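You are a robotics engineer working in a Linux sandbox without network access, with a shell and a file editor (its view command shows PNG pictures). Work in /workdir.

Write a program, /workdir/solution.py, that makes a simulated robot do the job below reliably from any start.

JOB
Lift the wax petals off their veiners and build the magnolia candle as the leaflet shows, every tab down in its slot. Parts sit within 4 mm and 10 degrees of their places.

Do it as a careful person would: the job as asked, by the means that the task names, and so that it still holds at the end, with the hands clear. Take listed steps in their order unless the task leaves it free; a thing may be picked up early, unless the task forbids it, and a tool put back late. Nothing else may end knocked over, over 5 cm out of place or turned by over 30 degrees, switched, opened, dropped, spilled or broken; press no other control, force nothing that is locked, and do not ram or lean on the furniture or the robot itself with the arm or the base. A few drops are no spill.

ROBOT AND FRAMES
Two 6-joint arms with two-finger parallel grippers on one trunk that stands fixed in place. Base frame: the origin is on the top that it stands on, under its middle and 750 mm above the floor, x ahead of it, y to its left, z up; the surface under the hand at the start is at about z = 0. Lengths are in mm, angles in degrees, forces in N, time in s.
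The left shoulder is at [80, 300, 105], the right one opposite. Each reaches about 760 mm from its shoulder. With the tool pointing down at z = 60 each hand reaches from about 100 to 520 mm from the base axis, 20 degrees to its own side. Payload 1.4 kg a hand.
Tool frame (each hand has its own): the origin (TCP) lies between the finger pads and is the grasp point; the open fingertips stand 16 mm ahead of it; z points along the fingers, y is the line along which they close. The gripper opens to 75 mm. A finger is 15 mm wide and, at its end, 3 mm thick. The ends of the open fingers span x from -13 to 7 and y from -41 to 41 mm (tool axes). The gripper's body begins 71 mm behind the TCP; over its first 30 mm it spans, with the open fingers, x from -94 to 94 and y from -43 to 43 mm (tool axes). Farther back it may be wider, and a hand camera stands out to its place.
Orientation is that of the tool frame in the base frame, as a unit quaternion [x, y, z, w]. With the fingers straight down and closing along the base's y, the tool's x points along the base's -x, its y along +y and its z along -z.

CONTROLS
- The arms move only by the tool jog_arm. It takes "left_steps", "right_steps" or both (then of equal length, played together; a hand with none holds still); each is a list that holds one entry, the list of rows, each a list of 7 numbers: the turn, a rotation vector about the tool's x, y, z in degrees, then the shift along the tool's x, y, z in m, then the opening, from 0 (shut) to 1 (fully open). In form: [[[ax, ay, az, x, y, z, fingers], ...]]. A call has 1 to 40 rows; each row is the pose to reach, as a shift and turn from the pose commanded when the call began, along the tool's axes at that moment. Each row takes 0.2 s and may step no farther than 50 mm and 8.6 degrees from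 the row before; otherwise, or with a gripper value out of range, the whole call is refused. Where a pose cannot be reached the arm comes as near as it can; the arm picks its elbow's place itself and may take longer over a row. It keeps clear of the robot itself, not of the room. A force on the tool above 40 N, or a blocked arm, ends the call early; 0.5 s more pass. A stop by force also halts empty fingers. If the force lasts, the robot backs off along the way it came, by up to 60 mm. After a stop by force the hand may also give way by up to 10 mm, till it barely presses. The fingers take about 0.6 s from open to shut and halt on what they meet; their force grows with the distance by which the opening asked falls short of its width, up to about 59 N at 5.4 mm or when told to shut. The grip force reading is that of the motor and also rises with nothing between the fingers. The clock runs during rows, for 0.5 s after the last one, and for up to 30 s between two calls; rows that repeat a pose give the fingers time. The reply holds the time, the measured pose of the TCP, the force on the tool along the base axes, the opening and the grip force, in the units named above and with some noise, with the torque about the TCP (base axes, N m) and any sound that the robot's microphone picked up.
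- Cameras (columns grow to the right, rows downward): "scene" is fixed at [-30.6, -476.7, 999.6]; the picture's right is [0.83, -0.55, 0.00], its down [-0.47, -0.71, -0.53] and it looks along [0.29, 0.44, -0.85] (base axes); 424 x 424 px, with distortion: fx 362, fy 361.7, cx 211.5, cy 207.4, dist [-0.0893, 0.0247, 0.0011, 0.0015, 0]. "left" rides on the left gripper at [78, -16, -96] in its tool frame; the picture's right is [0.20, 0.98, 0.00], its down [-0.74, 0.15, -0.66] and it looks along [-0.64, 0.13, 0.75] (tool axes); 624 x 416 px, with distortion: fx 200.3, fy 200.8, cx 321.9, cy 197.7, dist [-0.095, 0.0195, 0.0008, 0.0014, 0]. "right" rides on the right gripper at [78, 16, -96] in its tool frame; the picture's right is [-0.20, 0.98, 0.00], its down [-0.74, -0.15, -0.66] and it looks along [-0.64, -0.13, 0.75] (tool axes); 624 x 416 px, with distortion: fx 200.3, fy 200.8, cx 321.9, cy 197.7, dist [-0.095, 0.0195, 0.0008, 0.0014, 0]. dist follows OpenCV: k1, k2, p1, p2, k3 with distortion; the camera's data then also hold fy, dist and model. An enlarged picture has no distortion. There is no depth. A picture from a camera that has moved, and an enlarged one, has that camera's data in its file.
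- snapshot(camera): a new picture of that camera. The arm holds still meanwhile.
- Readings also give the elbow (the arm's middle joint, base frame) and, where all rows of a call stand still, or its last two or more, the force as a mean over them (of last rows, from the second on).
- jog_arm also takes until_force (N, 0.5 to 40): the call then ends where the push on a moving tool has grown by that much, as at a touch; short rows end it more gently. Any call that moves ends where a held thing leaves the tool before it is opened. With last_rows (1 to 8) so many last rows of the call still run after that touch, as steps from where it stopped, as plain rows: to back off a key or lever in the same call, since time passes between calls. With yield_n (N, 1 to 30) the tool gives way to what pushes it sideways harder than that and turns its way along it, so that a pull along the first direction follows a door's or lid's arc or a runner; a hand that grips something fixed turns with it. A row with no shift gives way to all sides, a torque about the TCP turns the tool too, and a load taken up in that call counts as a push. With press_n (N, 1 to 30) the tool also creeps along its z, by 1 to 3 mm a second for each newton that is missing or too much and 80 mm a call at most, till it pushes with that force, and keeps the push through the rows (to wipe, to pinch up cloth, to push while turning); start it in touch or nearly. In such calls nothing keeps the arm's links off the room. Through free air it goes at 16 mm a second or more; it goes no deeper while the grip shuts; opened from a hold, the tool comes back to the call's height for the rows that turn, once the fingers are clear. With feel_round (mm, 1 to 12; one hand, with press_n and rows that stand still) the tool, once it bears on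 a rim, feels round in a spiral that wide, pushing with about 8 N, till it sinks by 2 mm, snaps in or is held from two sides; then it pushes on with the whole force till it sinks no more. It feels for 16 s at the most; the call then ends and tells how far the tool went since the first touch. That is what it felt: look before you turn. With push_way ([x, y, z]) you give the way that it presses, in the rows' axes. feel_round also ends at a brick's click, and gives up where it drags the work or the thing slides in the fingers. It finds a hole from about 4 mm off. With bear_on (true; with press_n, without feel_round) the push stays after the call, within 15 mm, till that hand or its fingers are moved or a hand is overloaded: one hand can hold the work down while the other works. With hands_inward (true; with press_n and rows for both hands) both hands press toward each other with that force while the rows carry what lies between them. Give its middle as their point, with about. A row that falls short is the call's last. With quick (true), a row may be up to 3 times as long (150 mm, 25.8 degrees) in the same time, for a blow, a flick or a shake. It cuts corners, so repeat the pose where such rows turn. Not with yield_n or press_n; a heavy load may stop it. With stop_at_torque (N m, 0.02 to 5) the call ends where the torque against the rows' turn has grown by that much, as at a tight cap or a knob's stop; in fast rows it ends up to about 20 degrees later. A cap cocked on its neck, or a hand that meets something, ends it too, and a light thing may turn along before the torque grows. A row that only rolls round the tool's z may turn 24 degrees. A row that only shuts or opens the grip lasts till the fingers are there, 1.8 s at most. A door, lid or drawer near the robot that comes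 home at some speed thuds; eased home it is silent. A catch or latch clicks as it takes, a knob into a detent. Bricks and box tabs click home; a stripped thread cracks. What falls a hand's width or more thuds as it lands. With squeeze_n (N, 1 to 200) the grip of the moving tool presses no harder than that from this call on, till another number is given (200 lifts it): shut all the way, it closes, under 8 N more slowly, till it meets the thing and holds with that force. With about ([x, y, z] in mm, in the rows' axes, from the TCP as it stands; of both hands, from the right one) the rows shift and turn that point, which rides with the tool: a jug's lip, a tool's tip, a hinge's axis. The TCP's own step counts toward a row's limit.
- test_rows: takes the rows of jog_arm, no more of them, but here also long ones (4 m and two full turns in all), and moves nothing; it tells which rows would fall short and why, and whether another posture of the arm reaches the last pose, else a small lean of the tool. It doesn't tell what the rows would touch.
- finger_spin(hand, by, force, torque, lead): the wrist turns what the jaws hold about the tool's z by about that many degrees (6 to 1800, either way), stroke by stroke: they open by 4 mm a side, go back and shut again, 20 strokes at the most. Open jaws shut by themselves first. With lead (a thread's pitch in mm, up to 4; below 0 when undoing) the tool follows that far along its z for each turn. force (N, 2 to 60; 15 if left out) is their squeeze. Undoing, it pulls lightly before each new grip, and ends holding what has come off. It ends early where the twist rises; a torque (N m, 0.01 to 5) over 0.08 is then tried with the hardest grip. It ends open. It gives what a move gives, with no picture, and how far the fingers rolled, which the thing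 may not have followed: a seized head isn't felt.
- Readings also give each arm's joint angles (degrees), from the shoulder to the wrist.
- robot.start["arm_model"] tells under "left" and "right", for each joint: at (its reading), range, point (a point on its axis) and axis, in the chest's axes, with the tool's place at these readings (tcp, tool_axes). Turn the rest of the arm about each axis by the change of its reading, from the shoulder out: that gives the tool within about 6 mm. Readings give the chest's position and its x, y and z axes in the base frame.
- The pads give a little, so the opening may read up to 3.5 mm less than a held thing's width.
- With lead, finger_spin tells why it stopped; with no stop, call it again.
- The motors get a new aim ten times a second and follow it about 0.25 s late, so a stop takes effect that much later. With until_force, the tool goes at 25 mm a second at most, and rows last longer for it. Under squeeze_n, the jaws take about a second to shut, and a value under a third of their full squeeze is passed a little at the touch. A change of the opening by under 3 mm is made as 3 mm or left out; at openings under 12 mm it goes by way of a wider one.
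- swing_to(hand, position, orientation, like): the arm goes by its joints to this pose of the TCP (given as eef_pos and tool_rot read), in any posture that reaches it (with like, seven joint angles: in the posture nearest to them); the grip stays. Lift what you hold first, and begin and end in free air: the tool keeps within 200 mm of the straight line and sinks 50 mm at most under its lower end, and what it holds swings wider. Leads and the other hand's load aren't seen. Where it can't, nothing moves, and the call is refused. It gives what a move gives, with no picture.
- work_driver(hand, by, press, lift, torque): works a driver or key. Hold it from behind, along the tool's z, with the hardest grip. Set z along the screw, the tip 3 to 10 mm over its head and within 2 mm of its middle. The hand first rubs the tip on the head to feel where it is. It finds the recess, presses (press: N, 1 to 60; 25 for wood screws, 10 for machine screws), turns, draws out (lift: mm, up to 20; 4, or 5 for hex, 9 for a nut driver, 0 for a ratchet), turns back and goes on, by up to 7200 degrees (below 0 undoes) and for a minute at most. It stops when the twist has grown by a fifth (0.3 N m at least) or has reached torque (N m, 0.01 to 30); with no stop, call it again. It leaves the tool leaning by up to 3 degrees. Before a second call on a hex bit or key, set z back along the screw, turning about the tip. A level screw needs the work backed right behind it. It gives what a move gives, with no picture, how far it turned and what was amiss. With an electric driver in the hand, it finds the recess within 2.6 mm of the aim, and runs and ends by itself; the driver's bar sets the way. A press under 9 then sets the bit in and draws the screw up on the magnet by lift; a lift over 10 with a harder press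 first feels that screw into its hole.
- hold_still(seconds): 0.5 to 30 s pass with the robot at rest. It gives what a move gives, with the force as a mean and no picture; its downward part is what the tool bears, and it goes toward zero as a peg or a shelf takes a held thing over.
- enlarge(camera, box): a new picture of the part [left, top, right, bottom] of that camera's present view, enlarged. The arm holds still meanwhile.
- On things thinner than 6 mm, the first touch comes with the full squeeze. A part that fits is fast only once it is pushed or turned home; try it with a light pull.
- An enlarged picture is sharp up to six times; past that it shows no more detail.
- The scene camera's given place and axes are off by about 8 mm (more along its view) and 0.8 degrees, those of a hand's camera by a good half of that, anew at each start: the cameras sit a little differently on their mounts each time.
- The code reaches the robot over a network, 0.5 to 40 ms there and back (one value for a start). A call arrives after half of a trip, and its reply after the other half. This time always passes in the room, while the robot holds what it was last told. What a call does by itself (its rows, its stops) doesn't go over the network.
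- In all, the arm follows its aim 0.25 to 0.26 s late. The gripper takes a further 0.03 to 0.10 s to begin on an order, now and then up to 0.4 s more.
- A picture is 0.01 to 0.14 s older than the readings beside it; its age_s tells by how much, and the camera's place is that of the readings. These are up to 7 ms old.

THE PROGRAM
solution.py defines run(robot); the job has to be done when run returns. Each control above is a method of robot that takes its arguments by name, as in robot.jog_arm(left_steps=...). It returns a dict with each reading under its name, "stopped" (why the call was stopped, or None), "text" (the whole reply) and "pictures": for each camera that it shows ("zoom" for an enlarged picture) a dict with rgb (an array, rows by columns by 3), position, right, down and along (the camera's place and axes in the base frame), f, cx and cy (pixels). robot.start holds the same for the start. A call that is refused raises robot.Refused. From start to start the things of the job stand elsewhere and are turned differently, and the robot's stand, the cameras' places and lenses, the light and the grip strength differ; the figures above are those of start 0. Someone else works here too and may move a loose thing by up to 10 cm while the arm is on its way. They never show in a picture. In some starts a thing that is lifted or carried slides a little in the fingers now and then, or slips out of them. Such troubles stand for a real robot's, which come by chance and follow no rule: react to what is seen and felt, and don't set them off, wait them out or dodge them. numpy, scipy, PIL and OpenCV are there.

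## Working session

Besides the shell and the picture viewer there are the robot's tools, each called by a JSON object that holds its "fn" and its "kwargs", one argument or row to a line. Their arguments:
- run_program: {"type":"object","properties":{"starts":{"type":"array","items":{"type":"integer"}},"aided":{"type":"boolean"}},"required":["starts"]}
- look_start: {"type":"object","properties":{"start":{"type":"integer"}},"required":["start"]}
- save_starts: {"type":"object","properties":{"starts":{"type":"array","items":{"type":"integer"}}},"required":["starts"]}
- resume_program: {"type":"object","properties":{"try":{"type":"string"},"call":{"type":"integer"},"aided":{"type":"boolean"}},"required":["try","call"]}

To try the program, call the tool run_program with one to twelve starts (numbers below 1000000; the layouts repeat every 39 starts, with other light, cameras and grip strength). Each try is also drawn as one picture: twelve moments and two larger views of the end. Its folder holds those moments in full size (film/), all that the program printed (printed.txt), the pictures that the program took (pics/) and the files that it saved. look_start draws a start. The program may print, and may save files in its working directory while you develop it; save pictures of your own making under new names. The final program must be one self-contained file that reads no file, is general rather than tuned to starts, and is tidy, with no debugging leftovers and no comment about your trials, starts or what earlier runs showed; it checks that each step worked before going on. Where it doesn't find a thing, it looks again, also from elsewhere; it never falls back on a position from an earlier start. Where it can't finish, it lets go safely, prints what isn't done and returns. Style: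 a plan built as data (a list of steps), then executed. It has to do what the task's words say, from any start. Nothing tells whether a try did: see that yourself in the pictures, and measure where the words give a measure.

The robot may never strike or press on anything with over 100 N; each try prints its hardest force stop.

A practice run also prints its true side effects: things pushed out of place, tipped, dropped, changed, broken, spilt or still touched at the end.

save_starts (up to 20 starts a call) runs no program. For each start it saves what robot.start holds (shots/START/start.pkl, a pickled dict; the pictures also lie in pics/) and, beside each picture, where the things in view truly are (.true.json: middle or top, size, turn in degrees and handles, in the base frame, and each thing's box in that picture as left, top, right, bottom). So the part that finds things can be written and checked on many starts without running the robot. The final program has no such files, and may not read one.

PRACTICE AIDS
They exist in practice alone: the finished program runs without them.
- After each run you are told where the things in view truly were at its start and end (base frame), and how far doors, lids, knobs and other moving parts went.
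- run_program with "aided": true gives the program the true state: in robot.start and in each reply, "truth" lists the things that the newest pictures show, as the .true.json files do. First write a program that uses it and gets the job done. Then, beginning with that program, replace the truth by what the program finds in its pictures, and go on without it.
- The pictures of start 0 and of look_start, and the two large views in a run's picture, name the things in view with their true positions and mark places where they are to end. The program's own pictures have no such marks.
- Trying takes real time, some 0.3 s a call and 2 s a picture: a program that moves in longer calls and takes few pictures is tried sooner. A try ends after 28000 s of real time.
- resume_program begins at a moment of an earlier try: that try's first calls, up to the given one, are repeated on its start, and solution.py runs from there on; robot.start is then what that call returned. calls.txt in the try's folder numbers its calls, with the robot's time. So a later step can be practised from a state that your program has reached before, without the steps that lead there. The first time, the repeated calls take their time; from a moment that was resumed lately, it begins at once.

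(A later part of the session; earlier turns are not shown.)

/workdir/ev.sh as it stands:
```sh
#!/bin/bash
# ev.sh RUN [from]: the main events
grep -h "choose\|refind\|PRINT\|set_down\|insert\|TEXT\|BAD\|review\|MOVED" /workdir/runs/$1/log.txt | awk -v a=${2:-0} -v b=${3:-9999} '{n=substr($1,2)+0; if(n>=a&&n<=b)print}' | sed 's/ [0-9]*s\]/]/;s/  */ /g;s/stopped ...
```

```bash
cd /workdir && grep -n "blocked" runs/070_start124/log.txt | head; W=150 ./ev.sh 070_start124 | tail -80
```

```text
226:[376 723s] STOPPED jog_arm stopped in row 14 (left hand): the arm was blocked (forearm on something outside); the commanded pose is now the measured one
227:[377 724s] PRINT seat white petal 5 of 5: the left arm stopped short: stopped in row 14 (left hand): the arm was blocked (forearm on something outside); the commanded pose is now the measured one
[138] C pink None [ 219 -269 9] right B phi 75 side 0 TAB cost 14 left 12.0
[147] set_down [ 210 -392 7] yaw 90 tilt 59 roll 0.0
[174] C white None [280 -35 15] right B phi 39 side 20 TAB cost 14 left 5.4
[183] set_down [206 2 11] yaw -150 tilt 39 roll 0.0
[190] C white None [206 0 13] right B phi 8 side 0 cost 5 left 5.4
[200] insert 1 white right B phi 8 side -0
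[218] C white None [168 -93 12] right B phi 32 side 0 cost 5 left 4.3
[227] insert 4 white right B phi 32 side -0
[250] C white None [249 187 19] left B phi 8 side 0 cost 4 left 3.3
[255] PRINT seat white 3 of 5: something is in the left hand's way
[256] review 2
[263] C white None [472 233 8] left A phi 48 side 0 cost 4 left 3.3
[273] set_down [186 138 11] yaw -90 tilt 39 roll 0.0
[280] C white None [184 141 15 ] right B phi 0 side 0 cost 3 left 3.3
[294] insert 3 white right B phi -0 side 0
[314] C white None [ 468 -262 11] right B phi 39 side 0 TAB cost 4 left 2.2
[324] set_down [ 181 -161 11] yaw -60 tilt 39 roll 0.0
[332] C white None [ 179 -163 12] right A phi 16 side 0 cost 2 left 2.2
[342] insert 0 white right A phi 16 side -0
[356] C white None [244 188 15] left B phi 39 side 20 TAB cost 5 left 1.1
[366] PRINT seat white 5 of 5: something is in the left hand's way
[367] review 4
[373] C white None [248 187 14] left A phi 40 side 0 cost 5 left 1.1
[377] PRINT seat white 5 of 5: the left arm stopped short: stopped in row 14 (left hand): the arm was blocked (forearm on something outside)
[377] review 4
[383] C white None [244 184 13] left A phi 8 side 0 cost 7 left 1.1
[393] set_down [202 138 11] yaw -120 tilt 39 roll 0.0
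[403] C white None [201 141 14] right B phi 0 side 0 cost 1 left 1.1
[415] insert 2 white right B phi 0 side 1
[434] review 5
[436] C heart None [ 374 -577 13] right A phi 0 side 0 cost 1 left 1.0
[449] insert 0 heart right A phi 0 side 0
[472] C pink None [ 209 -393 8] right A phi 40 side 0 cost 12 left 11.9
[486] insert 1 pink right A phi 40 side -0
[508] C pink None [ 525 -540 11] right B phi 28 side 0 cost 11 left 10.7
[522] insert 4 pink right B phi 28 side -1
[539] C pink 4 [ 5 -17 36] right B phi -26 side 0 cost 9 left 9.1
[552] insert 3 pink right B phi -26 side 2
[576] C pink 1 [ 5 17 36] right A phi 4 side 0 cost 6 left 6.7
[590] insert 2 pink right A phi 5 side -0
[613] C pink None [ 166 -534 11] right A phi 40 side 0 cost 4 left 4.3
[623] insert 0 pink right A phi 40 side -1
[645] TEXT right hand would fall short: row 36 (row 36: the arm would meet the robot's body; short by 12 mm and 0 degrees; another posture of the arm 
[646] TEXT right hand would fall short: row 36, 37, 38, 39, 40 (row 36: the arm would meet the robot's body; short by 15 mm and 0 degrees; another pos
[648] C pink None [ 129 -447 10] right B phi 75 side 0 TAB cost 5 left 3.1
[660] set_down [ 176 -147 7] yaw -60 tilt 59 roll 0.0
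[669] C pink None [ 177 -146 9] right A phi 28 side 0 cost 3 left 3.1
[678] insert 1 pink right A phi 28 side -0
[699] C pink None [ 488 -379 9] right B phi 58 side 0 cost 5 left 1.8
[711] set_down [ 176 -147 7] yaw -60 tilt 59 roll 0.0
[719] C pink None [ 177 -146 9] right A phi 28 side 0 cost 1 left 1.9
[732] insert 4 pink right A phi 27 side 1
[750] review 11
[753] PRINT The magnolia candle is built.
```

```bash
cd /workdir && cat parts/c_room.py
```

```text
# ---------------------------------------------------------------- room

# A finger's cross-sections in the tool frame: z, x of its back and front, y of its inner and outer face.
FINGER = np.array([[15.2, -4.75, 5.7, 0.15, 2.8], [13.7, -6.06, 6.75, 0.09, 3.0], [4, -14.9, 6.7, 0.07, 4.8],
                   [-3, -20.9, 6.7, 0.24, 6.06], [-10, -27.3, 6.5, 0.73, 7.35], [-20, -36.3, 6.7, 1.33, 10.8],
                   [-32, -47.2, 6.7, 2.06, 15.95], [-42, -71, 6.7, 2, 21], [-50, -92, 6.7, 2, 25],
                   [-68, -94, 6.7, 2, 27]])
CELL, CORNER, CELLS = 4.0, np.array([-160.0, -900.0]), (240, 450)
CELL_CENTRES = np.float32(CORNER + CELL * (grid(*map(np.arange, CELLS)) + 0.5)).reshape(*CELLS, 2)
LEVELS = (1.0, 9, 17, 24, 47, 60, 75, 100)      # what reaches over 24 may have a thin tip as high as a veiner's
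TALL = 1000.0
FOLDED = np.array([0, -25, 100, 84, 0, 0.0])
FAR_SIDE = 440.0
SHOVES = np.concatenate([mm * rot("z", np.arange(0, 360, 30))[:, :, 0] for mm in (30, 60)])
ROBOT_BODY = (((60, 300), 45, 150), ((60, -300), 45, 150), ((0, 0), 42, 80), ((-60, 0), 55, TALL))


def finger_points(opening):
    points = []
    for z, back, front, _, thickness in FINGER[:7]:
        across = np.linspace(back, front, int((front - back) / 10) + 2)
        outer = opening / 2 + thickness
        points += [grid(across, [-outer, outer], [z]), grid(across[[0, -1]], [-opening / 2, opening / 2], [z])]
    return np.concatenate(points)


def palm_points(side, opening):
    outer = opening / 2 + 26
    return np.concatenate([
        grid([-45, -20, 6], [-outer, outer], [-42]),
        grid([-59], [5 - outer, 22 - outer, outer - 22, outer - 5], [-37]),
        grid([-75], [-outer, 22 - outer, outer - 22, outer], [-43]),
        grid([-94], np.linspace(-outer, outer, 8), [-50, -72]),
        grid([-50, 10], np.linspace(-1, 1, 5) * max(outer, 43), [-70]),
        grid([-75, -15], [-25, 25], [-110, -150]),
        grid([84], [-16 * side - 12, -16 * side + 12], [-92]),
        grid([68, 101], [-16 * side - 12, -16 * side + 12], [-108]),
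        grid([20, 45], [-10 * side], [-115])])


def arm_points(side, q):
    """Points round the elbow, the wrist and the wrist's motor."""
    elbow, wrist, _ = chain(side, q)
    R = rot("z", q[..., 0]) @ rot("y", q[..., 1:4].sum(-1) - 180)
    ring = grid([-35, 35], [-35, 35], [0])
    return np.concatenate([elbow[..., None, :] + ring, wrist[..., None, :] + ring,
                           apply(pose(R, wrist), grid([100], [-28, 28], [-35, 70]))], -2)


def from_segment(points, a, b):
    along = np.subtract(b, a)
    share = np.clip(((points - a) * along).sum(-1) / (along ** 2).sum(-1), 0, 1)
    return norm(points - a - share[..., None] * along)


def body_room(side, q, opening):
    """How far the hand stays from what the robot keeps it off: base plates, shoulders, the mast and the upper arm."""
    elbow, _, T = chain(side, q)
    near = norm(abs(T[:, None, :2, 3]) - [[60, 300], [0, 0]]).min(-1) < 260
    points = apply(T[near], np.r_[finger_points(opening)[:16:3], palm_points(side, opening)])
    shoulder = [60, 300 * side, 105] + rot("z", q[near, :1]) @ [20, 0, 0]
    mirrored, room = np.where([0, 1, 0], abs(points), points), np.full(len(q), 60.0)
    room[near] = np.min([(abs(mirrored - [60, 300, 0]) - [38, 111, 60]).max(-1),
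                         from_segment(mirrored, (60, 300, 0), (60, 300, 105)) - 56,
                         from_segment(points, (5, 0, 0), (5, 0, 67)) - 37,
                         from_segment(points, (5, 0, 67), (-154, 0, 500)) - 22,
                         from_segment(points, shoulder, elbow[near, None]) - 40], (0, 2))
    return room


def cells(points):
    index = ((points[..., :2] - CORNER) * (1 / CELL)).astype(int)
    return np.clip(index[..., 0], 0, CELLS[0] - 1), np.clip(index[..., 1], 0, CELLS[1] - 1)


def disc(point, radius):
    x, y = CELL_CENTRES[:, :1, 0] - point[0], CELL_CENTRES[:1, :, 1] - point[1]
    return x ** 2 + y ** 2 < radius ** 2


def widened(heights, mm):
    size = 2 * round(mm / CELL) + 1
    return cv2.dilate(heights, cv2.getStructuringElement(cv2.MORPH_ELLIPSE, (size, size)))


def open_room(heights):
    """Distance from each cell to the nearest that isn't bare table."""
    return cv2.distanceTransform(np.uint8(heights == 0), cv2.DIST_L2, 5) * CELL


class Room:
    """Heights of what stands on the table: a place is free from where bare table shows through it."""

    def __init__(self):
        x, y = np.moveaxis(CELL_CENTRES, -1, 0)
        # Only the air between and above the hands' home places is taken as free unseen.
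        self.unseen = np.float32(np.where((abs(y) < 430) & (x < 560), np.maximum(95, 1.5 * (x - FAR_SIDE)), TALL))
        self.seen = np.full(CELLS, TALL, np.float32)

    def carve(self, picture, bare):
        for level in LEVELS:
            index = np.nonzero(self.seen > level)
            points = np.c_[CELL_CENTRES[index], np.full(len(index[0]), level)]
            free = picture.lookup(bare, points) > 0
            self.seen[index[0][free], index[1][free]] = level if level > LEVELS[0] else 0

    def allow_leaflet(self):
        """Frees the air over the leaflet, which leans back from its foot at the far side."""
        x = CELL_CENTRES[..., 0]
        solid = cv2.erode(np.uint8((self.seen > 0) & (x > FAR_SIDE)), np.ones((25, 1), np.uint8), anchor=(0, 0))
        foot = minimum_filter1d(x[solid.argmax(0), 0], 15)
        over = (x >= foot) & (x < foot + 170) & (foot < 620) & (self.seen == TALL)
        self.unseen[over] = np.minimum(self.unseen, 10 + 2 * (x - foot))[over]

    def heights(self):
        heights = np.minimum(self.seen, self.unseen)
        for foot, radius, height in ROBOT_BODY:
            heights[disc(foot, radius)] = height
        return heights


class Obstacles:
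    """A height map made ready for checking one arm's postures against it."""

    def __init__(self, arm, heights):
        self.arm, self.heights = arm, heights
        self.tight, self.medium, self.wide = (widened(heights, mm) for mm in (4, 8, 20))
        self.walls = np.where(disc((60, 300 * arm.side), 100), 0, self.medium)

    @staticmethod
    def above(heights, points):
        return (points[..., 2] - heights[cells(points)]).min(-1)

    def hand_room(self, q, opening, finger_map, palm_map):
        arm = self.arm
        T = arm.tool(q)
        palm = np.minimum(self.above(palm_map, apply(T, palm_points(arm.side, opening))),
                          self.above(self.walls, arm_points(arm.side, q + arm.offsets)) - 35)
        return self.above(finger_map, apply(T, finger_points(opening))), palm

    def in_transit(self, q, opening, load=None, narrow=False, off_body=12):
        """Air under the lowest point of the hand and its load, with a wide berth as a rule."""
        heights = self.tight if narrow else self.wide
        air = np.minimum(*self.hand_room(q, opening, heights, heights))
        air[body_room(self.arm.side, q, opening) < off_body] = -TALL
        if load is None:
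            return air
        return np.minimum(air, self.above(heights, apply(self.arm.tool(q), load)))

    def lifted(self, q, height, load=None):
        """Postures that take the hand straight up from q, leaning outward about its lowest point where they must."""
        arm, path = self.arm, []
        T, leans = arm.tool(q), np.arange(0, 50, 1.5)
        points = apply(T, [[0, 0, FINGER[0, 0]]] if load is None else load)
        pivot = points[points[:, 2].argmin()]
        swung = pose(rot("z", q[0]) @ rot("y", -leans) @ rot("z", -q[0]), pivot) @ pose(at=-pivot) @ T
        for rise in np.linspace(0, height, int(height / 20) + 2)[1:] if height > 0 else []:
            options = arm.solve(raised(swung, rise))
            fits = margin(options) > min(2.0, margin(q))
            if not fits.any():
                break
            path.append(options[fits.argmax()])
        return path

    def stepped_out(self, q, opening):
        """The posture itself or, close to the robot's body, one with the hand shifted well clear of it."""
        arm = self.arm
        options = arm.solve(pose(at=SHOVES) @ arm.tool(q))
        options = np.r_[[q], options[margin(options) > 2]]
        return options[body_room(arm.side, options, opening).clip(max=35).argmax()]

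    def route(self, goal, opening, load=None):
        """Waypoints from here to goal: up, across and down, as low as is safe; None if there are none."""
        arm = self.arm
        points = np.concatenate([finger_points(opening), palm_points(arm.side, opening)]
                                + ([] if load is None else [load]))
        lowest = [apply(arm.tool(q), points)[:, 2].min() for q in (arm.q, goal)]
        detours, levels = ("none", "drawn in", "folded"), (48, 70, 95, 120, 150, 190)
        for narrow, detour, level in itertools.product((False, True), detours, levels):
            up, down = (self.lifted(q, level - low, load) for q, low in zip((arm.q, goal), lowest))
            ends = np.array([([arm.q] + up)[-1], ([goal] + down)[-1]])
            across = [ends[0], *(self.stepped_out(q, opening) for q in ends), ends[1]]
            drawn_in = [np.r_[q[0], -8, 75, 80, 0, q[5]] for q in across[1:3]]
            across[2:2] = {"none": [], "drawn in": drawn_in, "folded": [FOLDED]}[detour]
            path = np.concatenate([np.linspace(a, b, int(arm.steps(a, b, 12, 4)) + 2)
                                   for a, b in zip(across, across[1:])])
            off_body = np.clip(body_room(arm.side, ends, opening).min() - 2, -3 if narrow else 12, 12)
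            air = self.in_transit(path, opening, load, narrow, off_body)
            leaving = narrow * min(8, (air > 12).argmax())
            if air[leaving:].min() > 12:
                return up + across[1:-1] + down[::-1] + [goal]
        return None

    def viewpoints(self, target, distances, opening, load=None):
        """Safe postures that show the target clear of the hand, and the camera's place in each."""
        arm = self.arm
        yaw, lean, side = grid(np.arange(-180, 180, 20), np.arange(-10, 60, 12), np.arange(-48, 49, 12)).T
        bearing = np.degrees(np.arctan2(target[1] - 300 * arm.side, target[0] - 60))
        R = rot("z", bearing) @ rot("y", -lean) @ rot("x", side) @ DOWN @ rot("z", yaw)
        sights = unit(np.array([[0, -0.3, 1], [-0.4, -0.4, 1], [0.4, -0.4, 1], [0, -0.6, 1]]))
        spots = apply(arm.mount, np.concatenate([d * sights for d in distances]))
        q = arm.solve(pose(R[:, None], target - spots @ R.transpose(0, 2, 1)).reshape(-1, 4, 4))
        q = q[(margin(q) > 4) & (abs(q[:, 0]) < 110)]
        q = q[self.in_transit(q, opening, load) > 20]
        return q, (arm.tool(q) @ arm.mount)[:, :3, 3]
```

```bash
cd /workdir && sed -n 195,240p runs/070_start124/log.txt | cut -c1-260; ls runs/070_start124 | head -20; cat exp/st.py
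```

```text
[338 647s] measure -> 0.89 [ 180.96 -162.9    12.12] yaw -60 tilt 39.9 roll -0.0 low -0.08
[339 648s] settle -> [ 0.22 -0.   -0.12  0.31  0.07 -0.25]
[339 648s] close_on [  1.  -4. 142.  58.  20.  54.] A phi 16 side -0 at [34.16 -0.34 20.97] F [-0.3  0.3  1.3]
[342 652s]  see_held -> 0.89 w 54.10 A phi 16 side -0 at [34.33 -0.08 20.85] F [ 0.5 -0.4 -2. ]
[342 652s] insert 0 white petal right A phi 16 side -0 at [34.33 -0.08 20.85]
[345 658s]  see_flower -> 0.71 [ 0.32  0.14  0.14  0.09  1.38 -0.  ]
[345 658s]  see_held -> 0.70 w 54.10 A phi 16 side -0 at [34.46 -0.   20.99] foot [ 0.76 -1.25 54.85] yaw -1 tilt -0.4 roll -0.3 F [-4.  -2.5 -2.5]
[347 660s]  see_flower -> 0.67 [ 0.41  0.31  0.22 -0.66  1.78 -0.41]
[347 660s]  see_held -> 0.74 w 54.10 A phi 16 side -0 at [34.54 -0.02 20.91] foot [-1.11 -1.05 16.23] yaw -0 tilt -0.1 roll -0.2 F [1.1 0.3 0.1]
[349 661s]   see_flower -> 0.66 [ 0.54  0.32  0.13 -0.45  1.87 -0.37]
[349 661s]   see_held -> 0.81 w 54.10 A phi 16 side -0 at [34.54 -0.02 20.92] foot [ 0.1  -0.15  4.09] yaw 0 tilt -0.2 roll 0.1 F [0.  0.  1.3]
[351 663s]   see_flower -> 0.63 [ 0.48  0.16  0.16 -0.03  1.11 -0.17]
[351 663s]   see_held -> 0.80 w 54.10 A phi 16 side 0 at [34.67  0.05 20.8 ] foot [-0.78 -0.11 -3.01] yaw -0 tilt 0.9 roll -0.2 F [-1.6 -1.2  1. ]
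[351 663s]  enter -> True 0
[353 664s]  see_flower -> 0.63 [ 0.68  0.06  0.2   0.33  0.44 -0.16]
[353 664s]  see_held -> 0.85 w 54.10 A phi 16 side 0 at [34.74  0.02 20.71] foot [ -0.37   0.14 -11.88] yaw -0 tilt 0.6 roll -0.1 F [3.7 3.  0. ]
[356 668s]   see_flower -> 0.61 [ 0.66  0.01  0.13  0.13  0.91 -0.04]
[356 668s]  check_seated -> white 0 0.91 [-0.07  0.77  0.55] ok true [385.0, -119.0, 39.0] yaw 36.0 tilt 4
[356 668s] take_stock white petal cpu 92 pics 131
[356 668s] choose -> white petal None [244.23 188.9   15.74] left B phi 39 side 20 at [  0.13   3.05 -13.22] TAB cost 5.0 left 1.1
[362 688s] measure -> 0.78 [242.05 184.83  14.53] yaw 56 tilt 13.3 roll -27.7 low 0.63
[363 690s] settle -> [-0.34 -0.12 -0.21  0.35 -1.18 -2.22]
[364 690s] measure -> 0.19 [242.58 183.59  14.12] yaw 56 tilt 13.3 roll -27.6 low 0.21
[366 692s] PRINT seat white petal 5 of 5: something is in the left hand's way
[366 692s] back_off 17.90
[367 694s] take_stock white petal cpu 98 pics 133
[367 694s]  review 4
[369 698s]    see_flower -> 0.53 [ 0.09  0.6  -0.04 -1.42 -1.15  4.05]
[369 698s]   check_seated -> white 1 0.76 [0.49 1.18 0.88] ok | white 4 0.75 [0.13 0.67 0.5 ] ok | white 3 0.77 [0.41 0.77 0.43] ok | white 0 0.79 [0.13 1.14 1.  ] ok |
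[373 706s]  inspect -> left white petal True 0.72 [248.8  187.    14.97] yaw 62 tilt 13.9 roll -28.5 low 1.12 true [252.0, 206.0, 17.0] yaw 55.0 tilt 32
[373 706s] choose -> white petal None [248.8  187.    14.97] left A phi 40 side 0 at [36.81  0.   22.38]  cost 5.8 left 1.1
[376 723s] STOPPED jog_arm stopped in row 14 (left hand): the arm was blocked (forearm on something outside); the commanded pose is now the measured one
[377 724s] PRINT seat white petal 5 of 5: the left arm stopped short: stopped in row 14 (left hand): the arm was blocked (forearm on something outside); the commanded pose is now the measured one
[377 724s] back_off 65.80
[377 724s] take_stock white petal cpu 107 pics 136
[377 724s]  review 4
[379 728s]    see_flower -> 0.52 [-0.76  0.14 -0.38 -0.5  -1.54  1.36]
[379 728s]   check_seated -> white 1 0.76 [0.79 1.01 1.45] ok | white 4 0.88 [1.45 2.92 1.74] ok | white 3 0.79 [0.58 0.87 0.81] ok | white 0 0.75 [0.51 2.05 2.15] ok |
[383 736s]  inspect -> left white petal True 0.76 [244.84 184.06  13.19] yaw 62 tilt 13.6 roll -29.1 low -0.63 true [252.0, 206.0, 17.0] yaw 55.0 tilt 32
[383 736s] choose -> white petal None [244.84 184.06  13.19] left A phi 8 side 0 at [33.4   0.   20.56]  cost 7.3 left 1.1
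[386 748s] measure -> 0.75 [244.68 182.91  11.61] yaw 62 tilt 13.4 roll -29.1 low -2.21
[387 750s] settle -> [-0.12  0.01  0.12  0.39  0.44 -0.54]
[388 750s] measure -> 0.80 [244.55 182.25  11.28] yaw 62 tilt 13.4 roll -29.1 low -2.54
[389 751s] settle -> [-0.04  0.23  0.02 -0.88  0.1  -0.5 ]
[389 751s] close_on [  3. -31. 155.  34. -19. -62.] A phi 8 side -0 at [33.74 -1.01 20.67] F [-0.1  0.7  2.3]
[392 755s]  see_held -> 0.89 w 54.10 A phi 8 side -0 at [34.3  -0.06 21.  ] F [ 0.  -0.7 -2.6]
calls.txt
film
film.png
log.txt
pics
printed.txt
shots.pkl
solution.py
states.pkl
import sys,pickle,base64,os;sys.path.insert(0,'/workdir')
os.system('cd /workdir; mkdir -p /tmp/d%d; cat parts/*.py exp/harness.py > /tmp/d%d/dev.py'%(os.getpid(),os.getpid()));sys.path.insert(0,'/tmp/d%d'%os.getpid())
import dev
from dev import *
dev.log=lambda *a:None
def state(run,call):
    f=open('/workdir/runs/%s/states.pkl'%run,'rb');S={}
    try:
        while 1: c,b=pickle.load(f);S[c]=b
    except EOFError: pass
    c=max(k for k in S if k<=call)
    class R: start=None
    return dev._load(R,base64.b64encode(S[c]))[0]
def showmap(b,arm,centre,half=120,without=(),marks=()):
    h=b.obstacles(arm,without).heights;im=cv2.applyColorMap(np.uint8(np.clip(h*3,0,255)),cv2.COLORMAP_JET)
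    im=cv2.resize(im,None,fx=12,fy=12,interpolation=cv2.INTER_NEAREST)
    for p in marks: cv2.circle(im,tuple(np.int32((p[:2]-CORNER)*3)[::-1].tolist()),2,(255,255,255),-1)
    i,j=np.int32((np.array(centre[:2])-CORNER)*3);return im[max(i-half*3,0):i+half*3,j-half*3:j+half*3][::-1,::-1]
g_=dev._g
```

```bash
cd /workdir && cat parts/b_arm.py
```

```text
# ---------------------------------------------------------------- arms

SIDES = {"left": 1.0, "right": -1.0}
UPPER_ARM, FOREARM, WRIST = 264.0, np.array([245.0, 0, 60]), 74.0
WRIST_TO_TCP = np.array([44.0, 0, 166.3])
JOINT_LOW = np.array([-140.0, -60, 2, -88, -75, -118])
JOINT_HIGH = np.array([140.0, 118, 170, 88, 75, 118])
FULL_OPENING = 75.0
JOINT_SCATTER = 0.12        # how far friction lets a joint stop from where it was sent
JOINT_SETS = np.array(list(itertools.product([False, True], repeat=6)))


def chain(side, q):
    """Elbow, wrist and tool pose at the joint angles q."""
    R = rot("z", q[..., 0])
    shoulder = [60, 300 * side, 105] + R @ [20, 0, 0]
    R = R @ rot("y", q[..., 1])
    elbow = shoulder + R @ [0, 0, UPPER_ARM]
    R = R @ rot("y", q[..., 2] - 90)
    wrist = elbow + R @ FOREARM
    R = R @ rot("y", q[..., 3] - 90)
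    wrist = wrist - R @ [0, 0, WRIST]
    R = R @ rot("x", q[..., 4]) @ DOWN @ rot("z", q[..., 5])
    return elbow, wrist, pose(R, wrist + R @ WRIST_TO_TCP)


def forward(side, q):
    return chain(side, q)[2]


def inverse(side, T):
    """Joint angles for the tool pose T; NaN where it is out of reach."""
    x, y, z = np.moveaxis(apply(T, -WRIST_TO_TCP) - [60, 300 * side, 105], -1, 0)
    yaw = np.arctan2(y, x)
    Q = rot("z", -np.degrees(yaw)) @ T[..., :3, :3] @ DOWN
    lean = np.arctan2(Q[..., 0, 2], Q[..., 2, 2])
    out, up = np.hypot(x, y) - 20 + WRIST * np.sin(lean), z + WRIST * np.cos(lean)
    forearm = norm(FOREARM)
    cosine = (out ** 2 + up ** 2 - UPPER_ARM ** 2 - forearm ** 2) / (2 * UPPER_ARM * forearm)
    bend = np.arccos(np.where(abs(cosine) <= 1, cosine, np.nan))
    lift = np.arctan2(out, up) - np.arctan2(forearm * np.sin(bend), UPPER_ARM + forearm * cosine)
    elbow = bend + np.arctan2(FOREARM[2], FOREARM[0])
    return np.degrees(np.stack([yaw, lift, elbow, lean + np.pi - lift - elbow,
                                np.arcsin(np.clip(-Q[..., 1, 2], -1, 1)),
                                -np.arctan2(Q[..., 1, 0], Q[..., 1, 1])], -1))


def margin(q):
    """Degrees left before the nearest joint limit."""
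    return np.nan_to_num(np.minimum(q - JOINT_LOW, JOINT_HIGH - q).min(-1), nan=-99.0)


def camera_pose(data):
    return pose(np.c_[data["right"], data["down"], data["along"]], data["position"])


class Arm:
    """One arm. Joint angles are as the motors read them, poses are calibrated."""

    def __init__(self, robot, name):
        self.robot, self.name, self.side = robot, name, SIDES[name]
        self.offsets, self.mount_error = np.zeros(6), np.zeros(6)
        self.band_bias, self.balance = np.zeros((2, 6)), np.ones(3, np.float32)
        self.opening = FULL_OPENING
        self.read(robot.start)
        self.command, self.in_step, self.too_close = self.q, False, False
        self.lens = robot.start["pictures"][name]
        self.nominal_mount = inv(forward(self.side, self.q)) @ camera_pose(self.lens)

    def read(self, reply):
        s, j = self.side, reply[self.name + "_joint angles"]
        q = np.array([-s * j[0], j[1], j[3], j[4], s * (j[5] - 90), -s * j[6]])
        tcp = forward(s, q)[:3, 3]
        J = (forward(s, q + 0.01 * np.eye(6))[:, :3, 3] - tcp) / 0.01
        self.q = q + J @ np.linalg.solve(J.T @ J + 4 * np.eye(3), reply[self.name + "_eef_pos"] - tcp)
        self.width = reply[self.name + "_gripper_width"]

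    @property
    def mount(self):
        return self.nominal_mount @ from_twist(self.mount_error)

    def tool(self, q=None):
        return forward(self.side, (self.q if q is None else q) + self.offsets)

    def solve(self, T):
        return inverse(self.side, T) - self.offsets

    def band(self, q, direction):
        """How far the command must lead each joint for it to move against its friction."""
        reach = norm(chain(self.side, q)[1][..., :2] - [60, 300 * self.side])
        half = np.zeros_like(q) + [0.36, 0, 0.75, 0.7, 0.65, 0.58]
        half[..., 1] = np.clip(0.1 + 0.0026 * reach, 0.5, 1.5)
        bias = self.band_bias
        return direction * (half + (bias[0] - bias[1]) / 2) + bias.mean(0)

    def synchronise(self):
        """Makes the robot's commanded pose known: the pose where the arm stands. If it can't, the next move will."""
        T, s = forward(self.side, self.q), self.side
        q = self.command = self.q
        try:
            self.read(self.robot.swing_to(
                hand=self.name, position=T[:3, 3].tolist(),
                orientation=Rotation.from_matrix(T[:3, :3]).as_quat().tolist(),
                like=[float(a) for a in (-s * q[0], q[1], 0, q[2], q[3], 90 + s * q[4], -s * q[5])]))
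            self.in_step = True
        except self.robot.Refused:
            self.in_step = False
            self.read(self.robot.hold_still(seconds=0.5))

    def as_rows(self, commands):
        twists = to_twist(inv(forward(self.side, self.command)) @ forward(self.side, commands))
        turns = np.degrees(twists[:, :3])
        for before, turn in zip(turns, turns[1:]):      # goes on past half a turn
            turn -= 360 * unit(turn) * (norm(turn - before) > 180)
        rows = np.c_[turns, twists[:, 3:] / 1000, np.full(len(turns), self.opening / FULL_OPENING)]
        return {self.name + "_steps": [rows.tolist()]}

    def can_follow(self, waypoints):
        """Asks the robot, which keeps clear of itself, whether it would go all the way through these waypoints."""
        legs = [np.linspace(a, b, int(self.steps(a, b, 20, 6)) + 2) for a, b in zip([self.q, *waypoints], waypoints)]
        path = np.concatenate([leg + self.band(leg, np.sign(leg[-1] - leg[0])) for leg in legs])
        path = np.clip(path[np.linspace(0, len(path) - 1, 40).astype(int)], JOINT_LOW + 0.5, JOINT_HIGH - 0.5)
        try:
            return "would meet" not in self.robot.test_rows(**self.as_rows(path))["text"]
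        except self.robot.Refused:
            return True

    def send(self, commands, **options):
        """Plays joint commands as rows; raises Setback if the robot didn't follow them all."""
        rows = []
        for a, b in zip([self.command, *commands], commands):
            parts = int(self.steps(a, b, 44, 8.0) + 1)
            rows += list(np.linspace(a, b, parts + 1)[1:])
        for first in range(0, len(rows), 21):
            chunk = np.array(rows[first:first + 21])
            try:
                reply = self.robot.jog_arm(**self.as_rows(chunk), **options)
            except self.robot.Refused as refusal:
                self.synchronise()
                raise Setback(f"a move was refused: {refusal}")
            self.read(reply)
            self.command, self.too_close = chunk[-1], "robot's body" in reply["text"]
            if reply["stopped"] or "short by" in reply["text"]:
                self.synchronise()
                raise Setback(f"the {self.name} arm stopped short: {reply['stopped']}")

    def steps(self, a, b, mm, degrees):
        """Length of the joint move from a to b, in steps of at most the given size."""
        T = forward(self.side, np.linspace(a, b, 5))
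        twists = to_twist(inv(T[:-1]) @ T[1:])
        return 4 * max(norm(twists[:, 3:]).max() / mm, np.degrees(norm(twists[:, :3])).max() / degrees)

    def follow(self, waypoints, pace=36.0, rest=2, **options):
        """Moves through joint waypoints at up to pace mm a row, leading each joint by its friction."""
        start, commands, direction = self.q, [], np.zeros(6)
        for a, b in zip([start, *waypoints], waypoints):
            direction = np.where(abs(b - a) > 0.02, np.sign(b - a), direction)
            parts = int(self.steps(a, b, pace, min(7.0, pace / 2.5)) + 1)
            path = np.linspace(a, b, parts + 1)[1 if commands else 0:]
            commands += list(path + self.band(path, direction))
        self.send(commands + commands[-1:] * rest, **options)
        moved = (direction != 0) & (abs(self.q - start) > 0.08) & (rest > 0)
        lag = np.clip(self.command - self.q - self.band(self.q, direction), -0.3, 0.3)
        self.band_bias[0] += 0.35 * lag * (moved & (direction > 0))
        self.band_bias[1] += 0.35 * lag * (moved & (direction < 0))
        self.band_bias = np.clip(self.band_bias, -0.5, 0.5)
        if not self.in_step:
            self.synchronise()

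    def rates(self, frame):
        """Turn and shift of a frame that rides on the tool, per degree of each joint, in base axes."""
        here, moved = self.tool() @ frame, self.tool(self.q + 0.01 * np.eye(6)) @ frame
        turns = Rotation.from_matrix(moved[:, :3, :3] @ here[:3, :3].T).as_rotvec(degrees=True)
        return np.c_[turns, moved[:, :3, 3] - here[:3, 3]].T / 0.01

    def miss(self, frame, goal):
        """Turn (degrees) and shift that would bring a frame on the tool to its goal."""
        here = self.tool() @ frame
        turn = Rotation.from_matrix(goal[:3, :3] @ here[:3, :3].T).as_rotvec(degrees=True)
        return np.r_[turn, goal[:3, 3] - here[:3, 3]]

    def correction(self, frame, goal, tolerance):
        """The joint move that best mends the miss, given that every joint that moves adds scatter."""
        J, miss = self.rates(frame) / tolerance[:, None], self.miss(frame, goal) / tolerance
        sets = J * JOINT_SETS[:, None, :]
        moves = np.linalg.pinv(sets) @ miss
        moves = np.clip(self.q + moves, JOINT_LOW + 1.5, JOINT_HIGH - 1.5) - self.q
        cost = norm(moves @ J.T - miss) ** 2 + JOINT_SCATTER ** 2 * (sets ** 2).sum((1, 2))
        best = cost[1:].argmin() + 1
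        return moves[best] * JOINT_SETS[best]

    def settle(self, frame, goal, tolerance, tries=6):
        """Nudges a frame on the tool to within tolerance (turns, then shifts) of its goal."""
        tolerance, shove = np.asarray(tolerance, float), np.zeros(6)
        for _ in range(tries):
            if (abs(self.miss(frame, goal)) <= tolerance).all():
                return
            before, move = self.q, self.correction(frame, goal, tolerance)
            self.follow([before + move + np.sign(move) * (shove - 0.04) * (abs(move) > 0.04)], pace=6, rest=1)
            shove = np.where((abs(move) > 0.02) & (abs(self.q - before) < 0.04), shove + 0.1, 0)
            self.expect(frame, goal, 6)

    def expect(self, frame, goal, mm):
        if norm(self.miss(frame, goal)[3:]) > mm:
            raise Setback(f"something is in the {self.name} hand's way")

    def move(self, frame, goal, pace=8):
        """A short move that takes a frame on the tool to its goal."""
        q = self.solve(goal @ inv(frame))
        if margin(q) < -1.5:
            raise Setback(f"the {self.name} arm can't reach that pose")
        self.follow([np.clip(q, JOINT_LOW + 1.2, JOINT_HIGH - 1.2)], pace, rest=1)

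    def set_fingers(self, opening, **options):
        self.opening = float(np.clip(opening, 0, FULL_OPENING))
        self.send([self.q + self.band(self.q, 0)] * 6, **options)
```

```bash
cd /workdir && sed -n 370,380p runs/070_start124/calls.txt | cut -c1-400; cat parts/h_workshop.py
```

```text
370 702.0 s jog_arm
371 702.1 s enlarge
372 705.5 s jog_arm
373 705.5 s enlarge
374 715.2 s jog_arm
375 719.9 s jog_arm
376 723.0 s jog_arm
377 723.8 s swing_to
378 727.6 s jog_arm
379 727.6 s enlarge
380 732.1 s jog_arm


# ---------------------------------------------------------------- knowing the workplace

GOOD_FIT = {WHITE: 0.58, PINK: 0.58, HEART: 0.45}
FINGER_SIGHTINGS = {1: 30, 3: 55, 5: FULL_OPENING}     # the opening to show after so many sightings of the base
BASE_TIERS = ((64, 14), (42, 28), (26, 36))


@dataclass(eq=False)
class Part:
    kind: Kind
    estimate: Estimate          # in the robot's frame while loose, in the flower base's once in a slot
    slot: int = None
    inspected: bool = False
    pushed: int = 0             # how often it has been pushed without being taken

    @property
    def middle(self):
        return apply(self.estimate.pose, self.kind.middle)


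class Workplace:
    """What is known of the table, and the ways to learn more. One arm works while the other is folded away."""

    def __init__(self, robot):
        self.arms = [Arm(robot, name) for name in SIDES]
        self.arm, self.room, self.base = self.arms[0], Room(), None
        self.parts, self.sightings, self.overviews, self.blanks = [], [], [], []
        self.searches = self.inspections = 0
        self.parking, self.boxed_in = {arm: FOLDED for arm in self.arms}, False
        self.held = self.grip = None        # the part in hand, and its pose in the tool frame

    def loose(self, kind=None):
        return [part for part in self.parts if part.slot is None and kind in (None, part.kind)]

    def seated(self, kind=None):
        return [part for part in self.parts if part.slot is not None and kind in (None, part.kind)]

    def missing(self, kind):
        return len(SLOTS[kind]) - sum(part.kind is kind for part in self.parts)

    def placed(self, part):
        return part.estimate.pose if part.slot is None else self.base @ part.estimate.pose

    def bodies(self, but=None):
        return [(part.kind.mesh, self.placed(part)) for part in self.parts if part is not but]

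    def in_hand(self):
        return [(self.held.kind.mesh, self.arm.tool() @ self.grip.pose)] if self.held else []

    def load(self):
        return apply(self.grip.pose, self.held.kind.mesh.vertices[::3]) if self.held else None

    def obstacles(self, arm, without=(), finished=False):
        """The map for one arm, leaving out some parts, or with the flower as it will be once it is finished."""
        heights = self.room.heights()
        for kind in SLOTS if finished else ():
            for slot in range(len(SLOTS[kind])):
                stamp(heights, kind, self.base @ standing(kind, slot))
        for radius, height in BASE_TIERS if self.base is not None else ():
            tier = disc(self.base[:3, 3], radius)
            heights[tier] = np.maximum(heights[tier], height)
        for part in self.parts:
            if part not in without:
                stamp(heights, part.kind, self.placed(part))
        other, = (a for a in self.arms if a is not arm)
        elbow, wrist, tool = chain(other.side, self.parking[other])
        for point, radius in ((elbow, 75), (wrist, 75), (tool[:3, 3], 70)):
            heights[disc(point, radius)] = TALL
        return Obstacles(arm, heights)

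    def edge_away(self):
        """Takes the hand a little aside, into freer air and rather toward its own shoulder."""
        arm = self.arm
        obstacles, load, tools = self.obstacles(arm), self.load(), pose(at=SHOVES + 12 * UP) @ arm.tool()
        q = arm.solve(tools)
        q, tools = q[margin(q) > 2], tools[margin(q) > 2]
        appeal = body_room(arm.side, q, arm.width) - norm(tools[:, :2, 3] - [60, 300 * arm.side]) / 100
        for narrow, weight in ((True, 3), (False, 0.3)):
            appeal += weight * obstacles.in_transit(q, arm.width, load, narrow).clip(-30, 5)
        for stop in q[np.argsort(-appeal)]:
            if arm.can_follow([stop] + obstacles.lifted(stop, 90, load)):
                return arm.follow([stop], pace=7)

    def travel(self, q):
        arm = self.arm
        if arm.too_close:
            self.edge_away()
        route = self.obstacles(arm).route(q, max(arm.opening, arm.width), self.load()) if margin(q) > 0 else None
        self.boxed_in = route is None
        if route is None:
            raise Setback(f"there is no free way for the {arm.name} arm")
        arm.follow(route)

    def reachable(self, arm, tools, opening):
        """Whether there is a free way to the first of these tool poses, and the robot would go on through the rest."""
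        q = arm.solve(np.array(tools))
        route = self.obstacles(arm).route(q[0], opening, self.load()) if margin(q).min() > 0 else None
        if route is None or body_room(arm.side, q, opening).min() > 30:
            return route is not None
        self.use(arm)
        if not self.held and arm.opening != opening:
            arm.set_fingers(opening)
        return arm.can_follow(route + list(q[1:]))

    def park(self):
        """Folds the working arm, as far to its own side as there is room."""
        arm, obstacles = self.arm, self.obstacles(self.arm)
        sweep = FOLDED + np.outer(np.arange(0, 41, 2), [arm.side, 0, 0, 0, 0, 0])
        free = np.minimum.accumulate(obstacles.in_transit(sweep, FULL_OPENING)) > 30
        postures = (q for q in sweep[free][::-4] if obstacles.route(q, FULL_OPENING) is not None)
        self.parking[arm] = next(postures, FOLDED)
        if abs(arm.q - self.parking[arm]).max() > 3:
            self.travel(self.parking[arm])

    def use(self, arm):
        if arm is not self.arm:
            self.park()
            self.arm = arm
            arm.synchronise()       # a stop of the other arm changes this one's commanded pose too

    def fold_arms(self):
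        for arm in self.arms:
            arm.synchronise()
            wide_view(arm)
            arm.follow(self.obstacles(arm).lifted(arm.q, 70) + [FOLDED])

    def view(self, target, distances, aside=(0, 0), arms=None):
        """Brings a hand's camera over the target, or that far aside of it, as nearly as can be."""
        options = []
        for arm in [self.arm] if self.held else arms or self.arms:
            q, eyes = self.obstacles(arm).viewpoints(target, distances, FULL_OPENING, self.load())
            cost = angle_between(eyes - target, np.r_[aside, distances[0]]) / 4 + abs(q - arm.q).max(1) / 100
            cost += 1.5 * (arm is not self.arm) + np.maximum(abs(q[:, 0]) - 60, 0) / 20
            options += [(cost[k], arm, q[k]) for k in np.argsort(cost)[:3]]
        for _, arm, q in sorted(options, key=lambda option: option[0]):
            try:
                self.use(arm)
                arm.opening = 0 if self.held else FULL_OPENING
                return self.travel(q)
            except Setback:
                continue
        raise Setback("no camera can be brought over that place")

    def sight_base(self, expected):
        """Looks for the base from here, first where it is expected; says whether it was seen."""
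        arm = self.arm
        for spots in (lambda: expected, lambda: lime_spots(wide_view(arm))[:3]):
            for spot in spots():
                picture = close_view(arm, spot, 80)
                fit = find_base(picture, spot)
                if fit.score > 0.58 and angle_between(fit.pose[:3, 2], UP) < 14 and abs(fit.pose[2, 3]) < 50:
                    self.sightings.append(Sighting(picture, fit, True))
                    self.base = calibrate(self.arms, self.sightings, fit.pose if self.base is None else self.base)
                    return True
        return False

    def locate_base(self):
        for x, y in itertools.product((320, 230, 400), (80, -80, 240, -240)):
            self.view(np.array([x, y, 0.0]), (330, 400), arms=[self.arms[y < 0]])
            if self.sight_base([]):
                return self.arms.sort(key=lambda arm: -arm.side * self.base[1, 3])
        raise Setback("the flower base is nowhere to be seen")

    def calibrate_arm(self, which):
        """Shows the base to one arm's camera from postures as unlike as can be, and the fingers too."""
        arm, middle = self.arms[which], apply(self.base, BASE_MIDDLE)
        self.use(arm)
        q, eyes = self.obstacles(arm).viewpoints(middle, (170, 230, 300, 400), FULL_OPENING)
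        usable = (angle_between(eyes - middle, UP) < 50) & (abs(q[:, 0]) < 88)
        q, appeal = q[usable], -norm(eyes - middle)[usable] / 6
        novelty, seen = -norm(q[:, 3:] - [60, 0, 0]), 0
        for attempt in range(14):
            posture = q[(novelty + appeal).argmax()]
            unlike = norm((q - posture) * [2, 1.5, 1.5, 1.5, 1, 0.4])
            novelty = np.minimum(novelty, unlike) if attempt else unlike
            try:
                self.travel(posture)
            except Setback:
                continue
            if self.sight_base([apply(self.base, BASE_MIDDLE)]):
                seen += 1
                if seen in FINGER_SIGHTINGS:
                    self.sight_fingers(FINGER_SIGHTINGS[seen])
            if seen == 8:
                break
        if seen < 4:
            raise Setback(f"the {arm.name} arm has seen too little of the flower base")
        self.room = Room()
        for picture in self.overviews:
            self.room.carve(picture, bare_table(picture))

    def sight_fingers(self, opening):
        arm = self.arm
        arm.set_fingers(opening)
        picture = close_view(arm, apply(arm.tool(), [0, 0, -5]), 50)
        fit = find_fingers(picture)
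        if fit.score > 0.5:
            self.sightings.append(Sighting(picture, fit, False))
            self.base = calibrate(self.arms, self.sightings, self.base)
        self.overviews.append(wide_view(arm))
        arm.opening = FULL_OPENING

    def survey(self, which):
        """Maps one arm's half of the table, working outward from the base."""
        arm, (x, y) = self.arms[which], self.base[:2, 3]
        self.room.seen[disc((x, y), 72)] = 0
        for row, across in enumerate(a for a in np.arange(-400, 401, 160) * arm.side if (y + a) * arm.side > -50):
            for along in (-140, 120)[::(-1) ** row]:
                self.scan(np.array([x + along, y + across, 0]), arms=[arm])

    def search(self, kind):
        """Looks the table over again, from other places each time, until no part of this kind is missing."""
        self.blanks, self.searches = [], self.searches + 1
        aside = rot("z", 137 * self.searches)[:2, 0] * 70
        targets = list(self.base[:3, 3] + grid([-150, 0, 130], np.arange(-480, 481, 160), [0]))
        while targets and self.missing(kind):
            here = self.arm.tool()[:3, 3]
            self.scan(targets.pop(int(norm(np.array(targets) - here).argmin())), aside)

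    def scan(self, target, aside=(0, 0), arms=None):
        """Maps what shows round a target, and looks closely at each patch of colour that isn't accounted for."""
        try:
            self.view(target, (280, 340), aside, arms)
        except Setback:
            return
        picture = wide_view(self.arm)
        self.room.carve(picture, bare_table(picture))
        eye, spots = picture.camera[:3, 3], colour_spots(picture)
        for kind, place in sorted(spots, key=lambda spot: list(SLOTS).index(spot[0])):
            kinds = [k for k in {kind, WHITE if kind is PINK else kind} if self.missing(k)]
            alike = [(kind.mesh, self.placed(part)) for part in self.parts if part.kind is kind]
            known = picture.lookup(cover_of(picture, alike), place) < 1000
            tried = sum(norm(blank - place) < 25 for blank in self.blanks)
            on_table = (self.room.seen[disc(place, 60)] == 0).mean() > 0.15
            if kinds and on_table and not known and tried < 2 and angle_between(eye - place, UP) < 42:
                if not self.identify(kinds, place):
                    self.blanks.append(place)

    def fits_near(self, kind, place, pictures, others):
        """The best fit of a part on the table there and, close to the flower, of one that has fallen on it."""
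        floors = (0, 18, 36) if norm(place[:2] - self.base[:2, 3]) < 100 else (0,)
        return [find_part(kind, place, pictures, others, floor) for floor in floors]

    def identify(self, kinds, place):
        picture = close_view(self.arm, place, 60)
        self.room.carve(picture, bare_table(picture))
        fits = [Part(kind, fit) for kind in kinds for fit in self.fits_near(kind, place, [picture], self.bodies())]
        part = max(fits, key=lambda part: part.estimate.score)
        apart = all(norm(apply(self.placed(p), p.kind.middle) - part.middle) > 16 for p in self.parts)
        if part.estimate.score > GOOD_FIT[part.kind] and part.middle[2] < 75 and apart:
            self.parts.append(part)
            self.room.seen = np.minimum(self.room.seen, room_under(part.kind, part.estimate.pose))
            return True
        return False

    def measure(self, part, degrees, mm, least):
        """Fits a loose part anew from here, allowing for that much error. Where it was, it may be partly hidden."""
        kind, prior = part.kind, part.estimate.loosened(degrees, mm, part.kind.middle)
        picture = close_view(self.arm, apply(prior.pose, kind.mesh.vertices), 14)
        fit = track(picture, kind.whole, prior, cover_of(picture, self.bodies(part)), search_steps(mm))
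        as_expected = norm(apply(fit.pose, kind.middle) - part.middle) < 2 + mm
        if fit.score < (least if as_expected else GOOD_FIT[kind] - 0.1):
            raise Setback(f"the {kind.name} isn't where it was")
        part.estimate = fit

    def inspect(self, part, twice):
        """Looks down on a loose part, for its pose and the room round it; forgets it if it isn't there."""
        kind, place, others, pictures = part.kind, part.middle, self.bodies(part), []
        for aside in ((0, 0), rot("z", 137 * self.inspections)[:2, 0] * 110):
            self.view(place, (170, 220, 290), aside)
            pictures.insert(0, close_view(self.arm, place, 75))
            self.room.carve(pictures[0], bare_table(pictures[0]))
            covers = [cover_of(picture, others) for picture in pictures]
            fits = [refit(kind, part.estimate.loosened(3, 3, kind.middle), pictures, covers, search_steps(3)),
                    *self.fits_near(kind, place, pictures, others)]
            part.estimate = max(fits, key=lambda fit: fit.score)
            if part.estimate.score < 0.3 or part.estimate.score > GOOD_FIT[kind] + 0.1 and not twice:
                break
        self.inspections += 1
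        if part.estimate.score < GOOD_FIT[kind] - 0.08:
            self.parts.remove(part)
            return self.scan(place)
        self.room.seen = np.minimum(self.room.seen, room_under(kind, part.estimate.pose))
        part.inspected = True


def search_steps(mm):
    """Reaches for tracking something that may be about that far from where it is expected."""
    return (6, 5, 4, 2.5, 1.5, 0.8, 0.6, 0.6) if mm > 2 else (3, 2.5, 1.5, 0.8, 0.6, 0.6)
```

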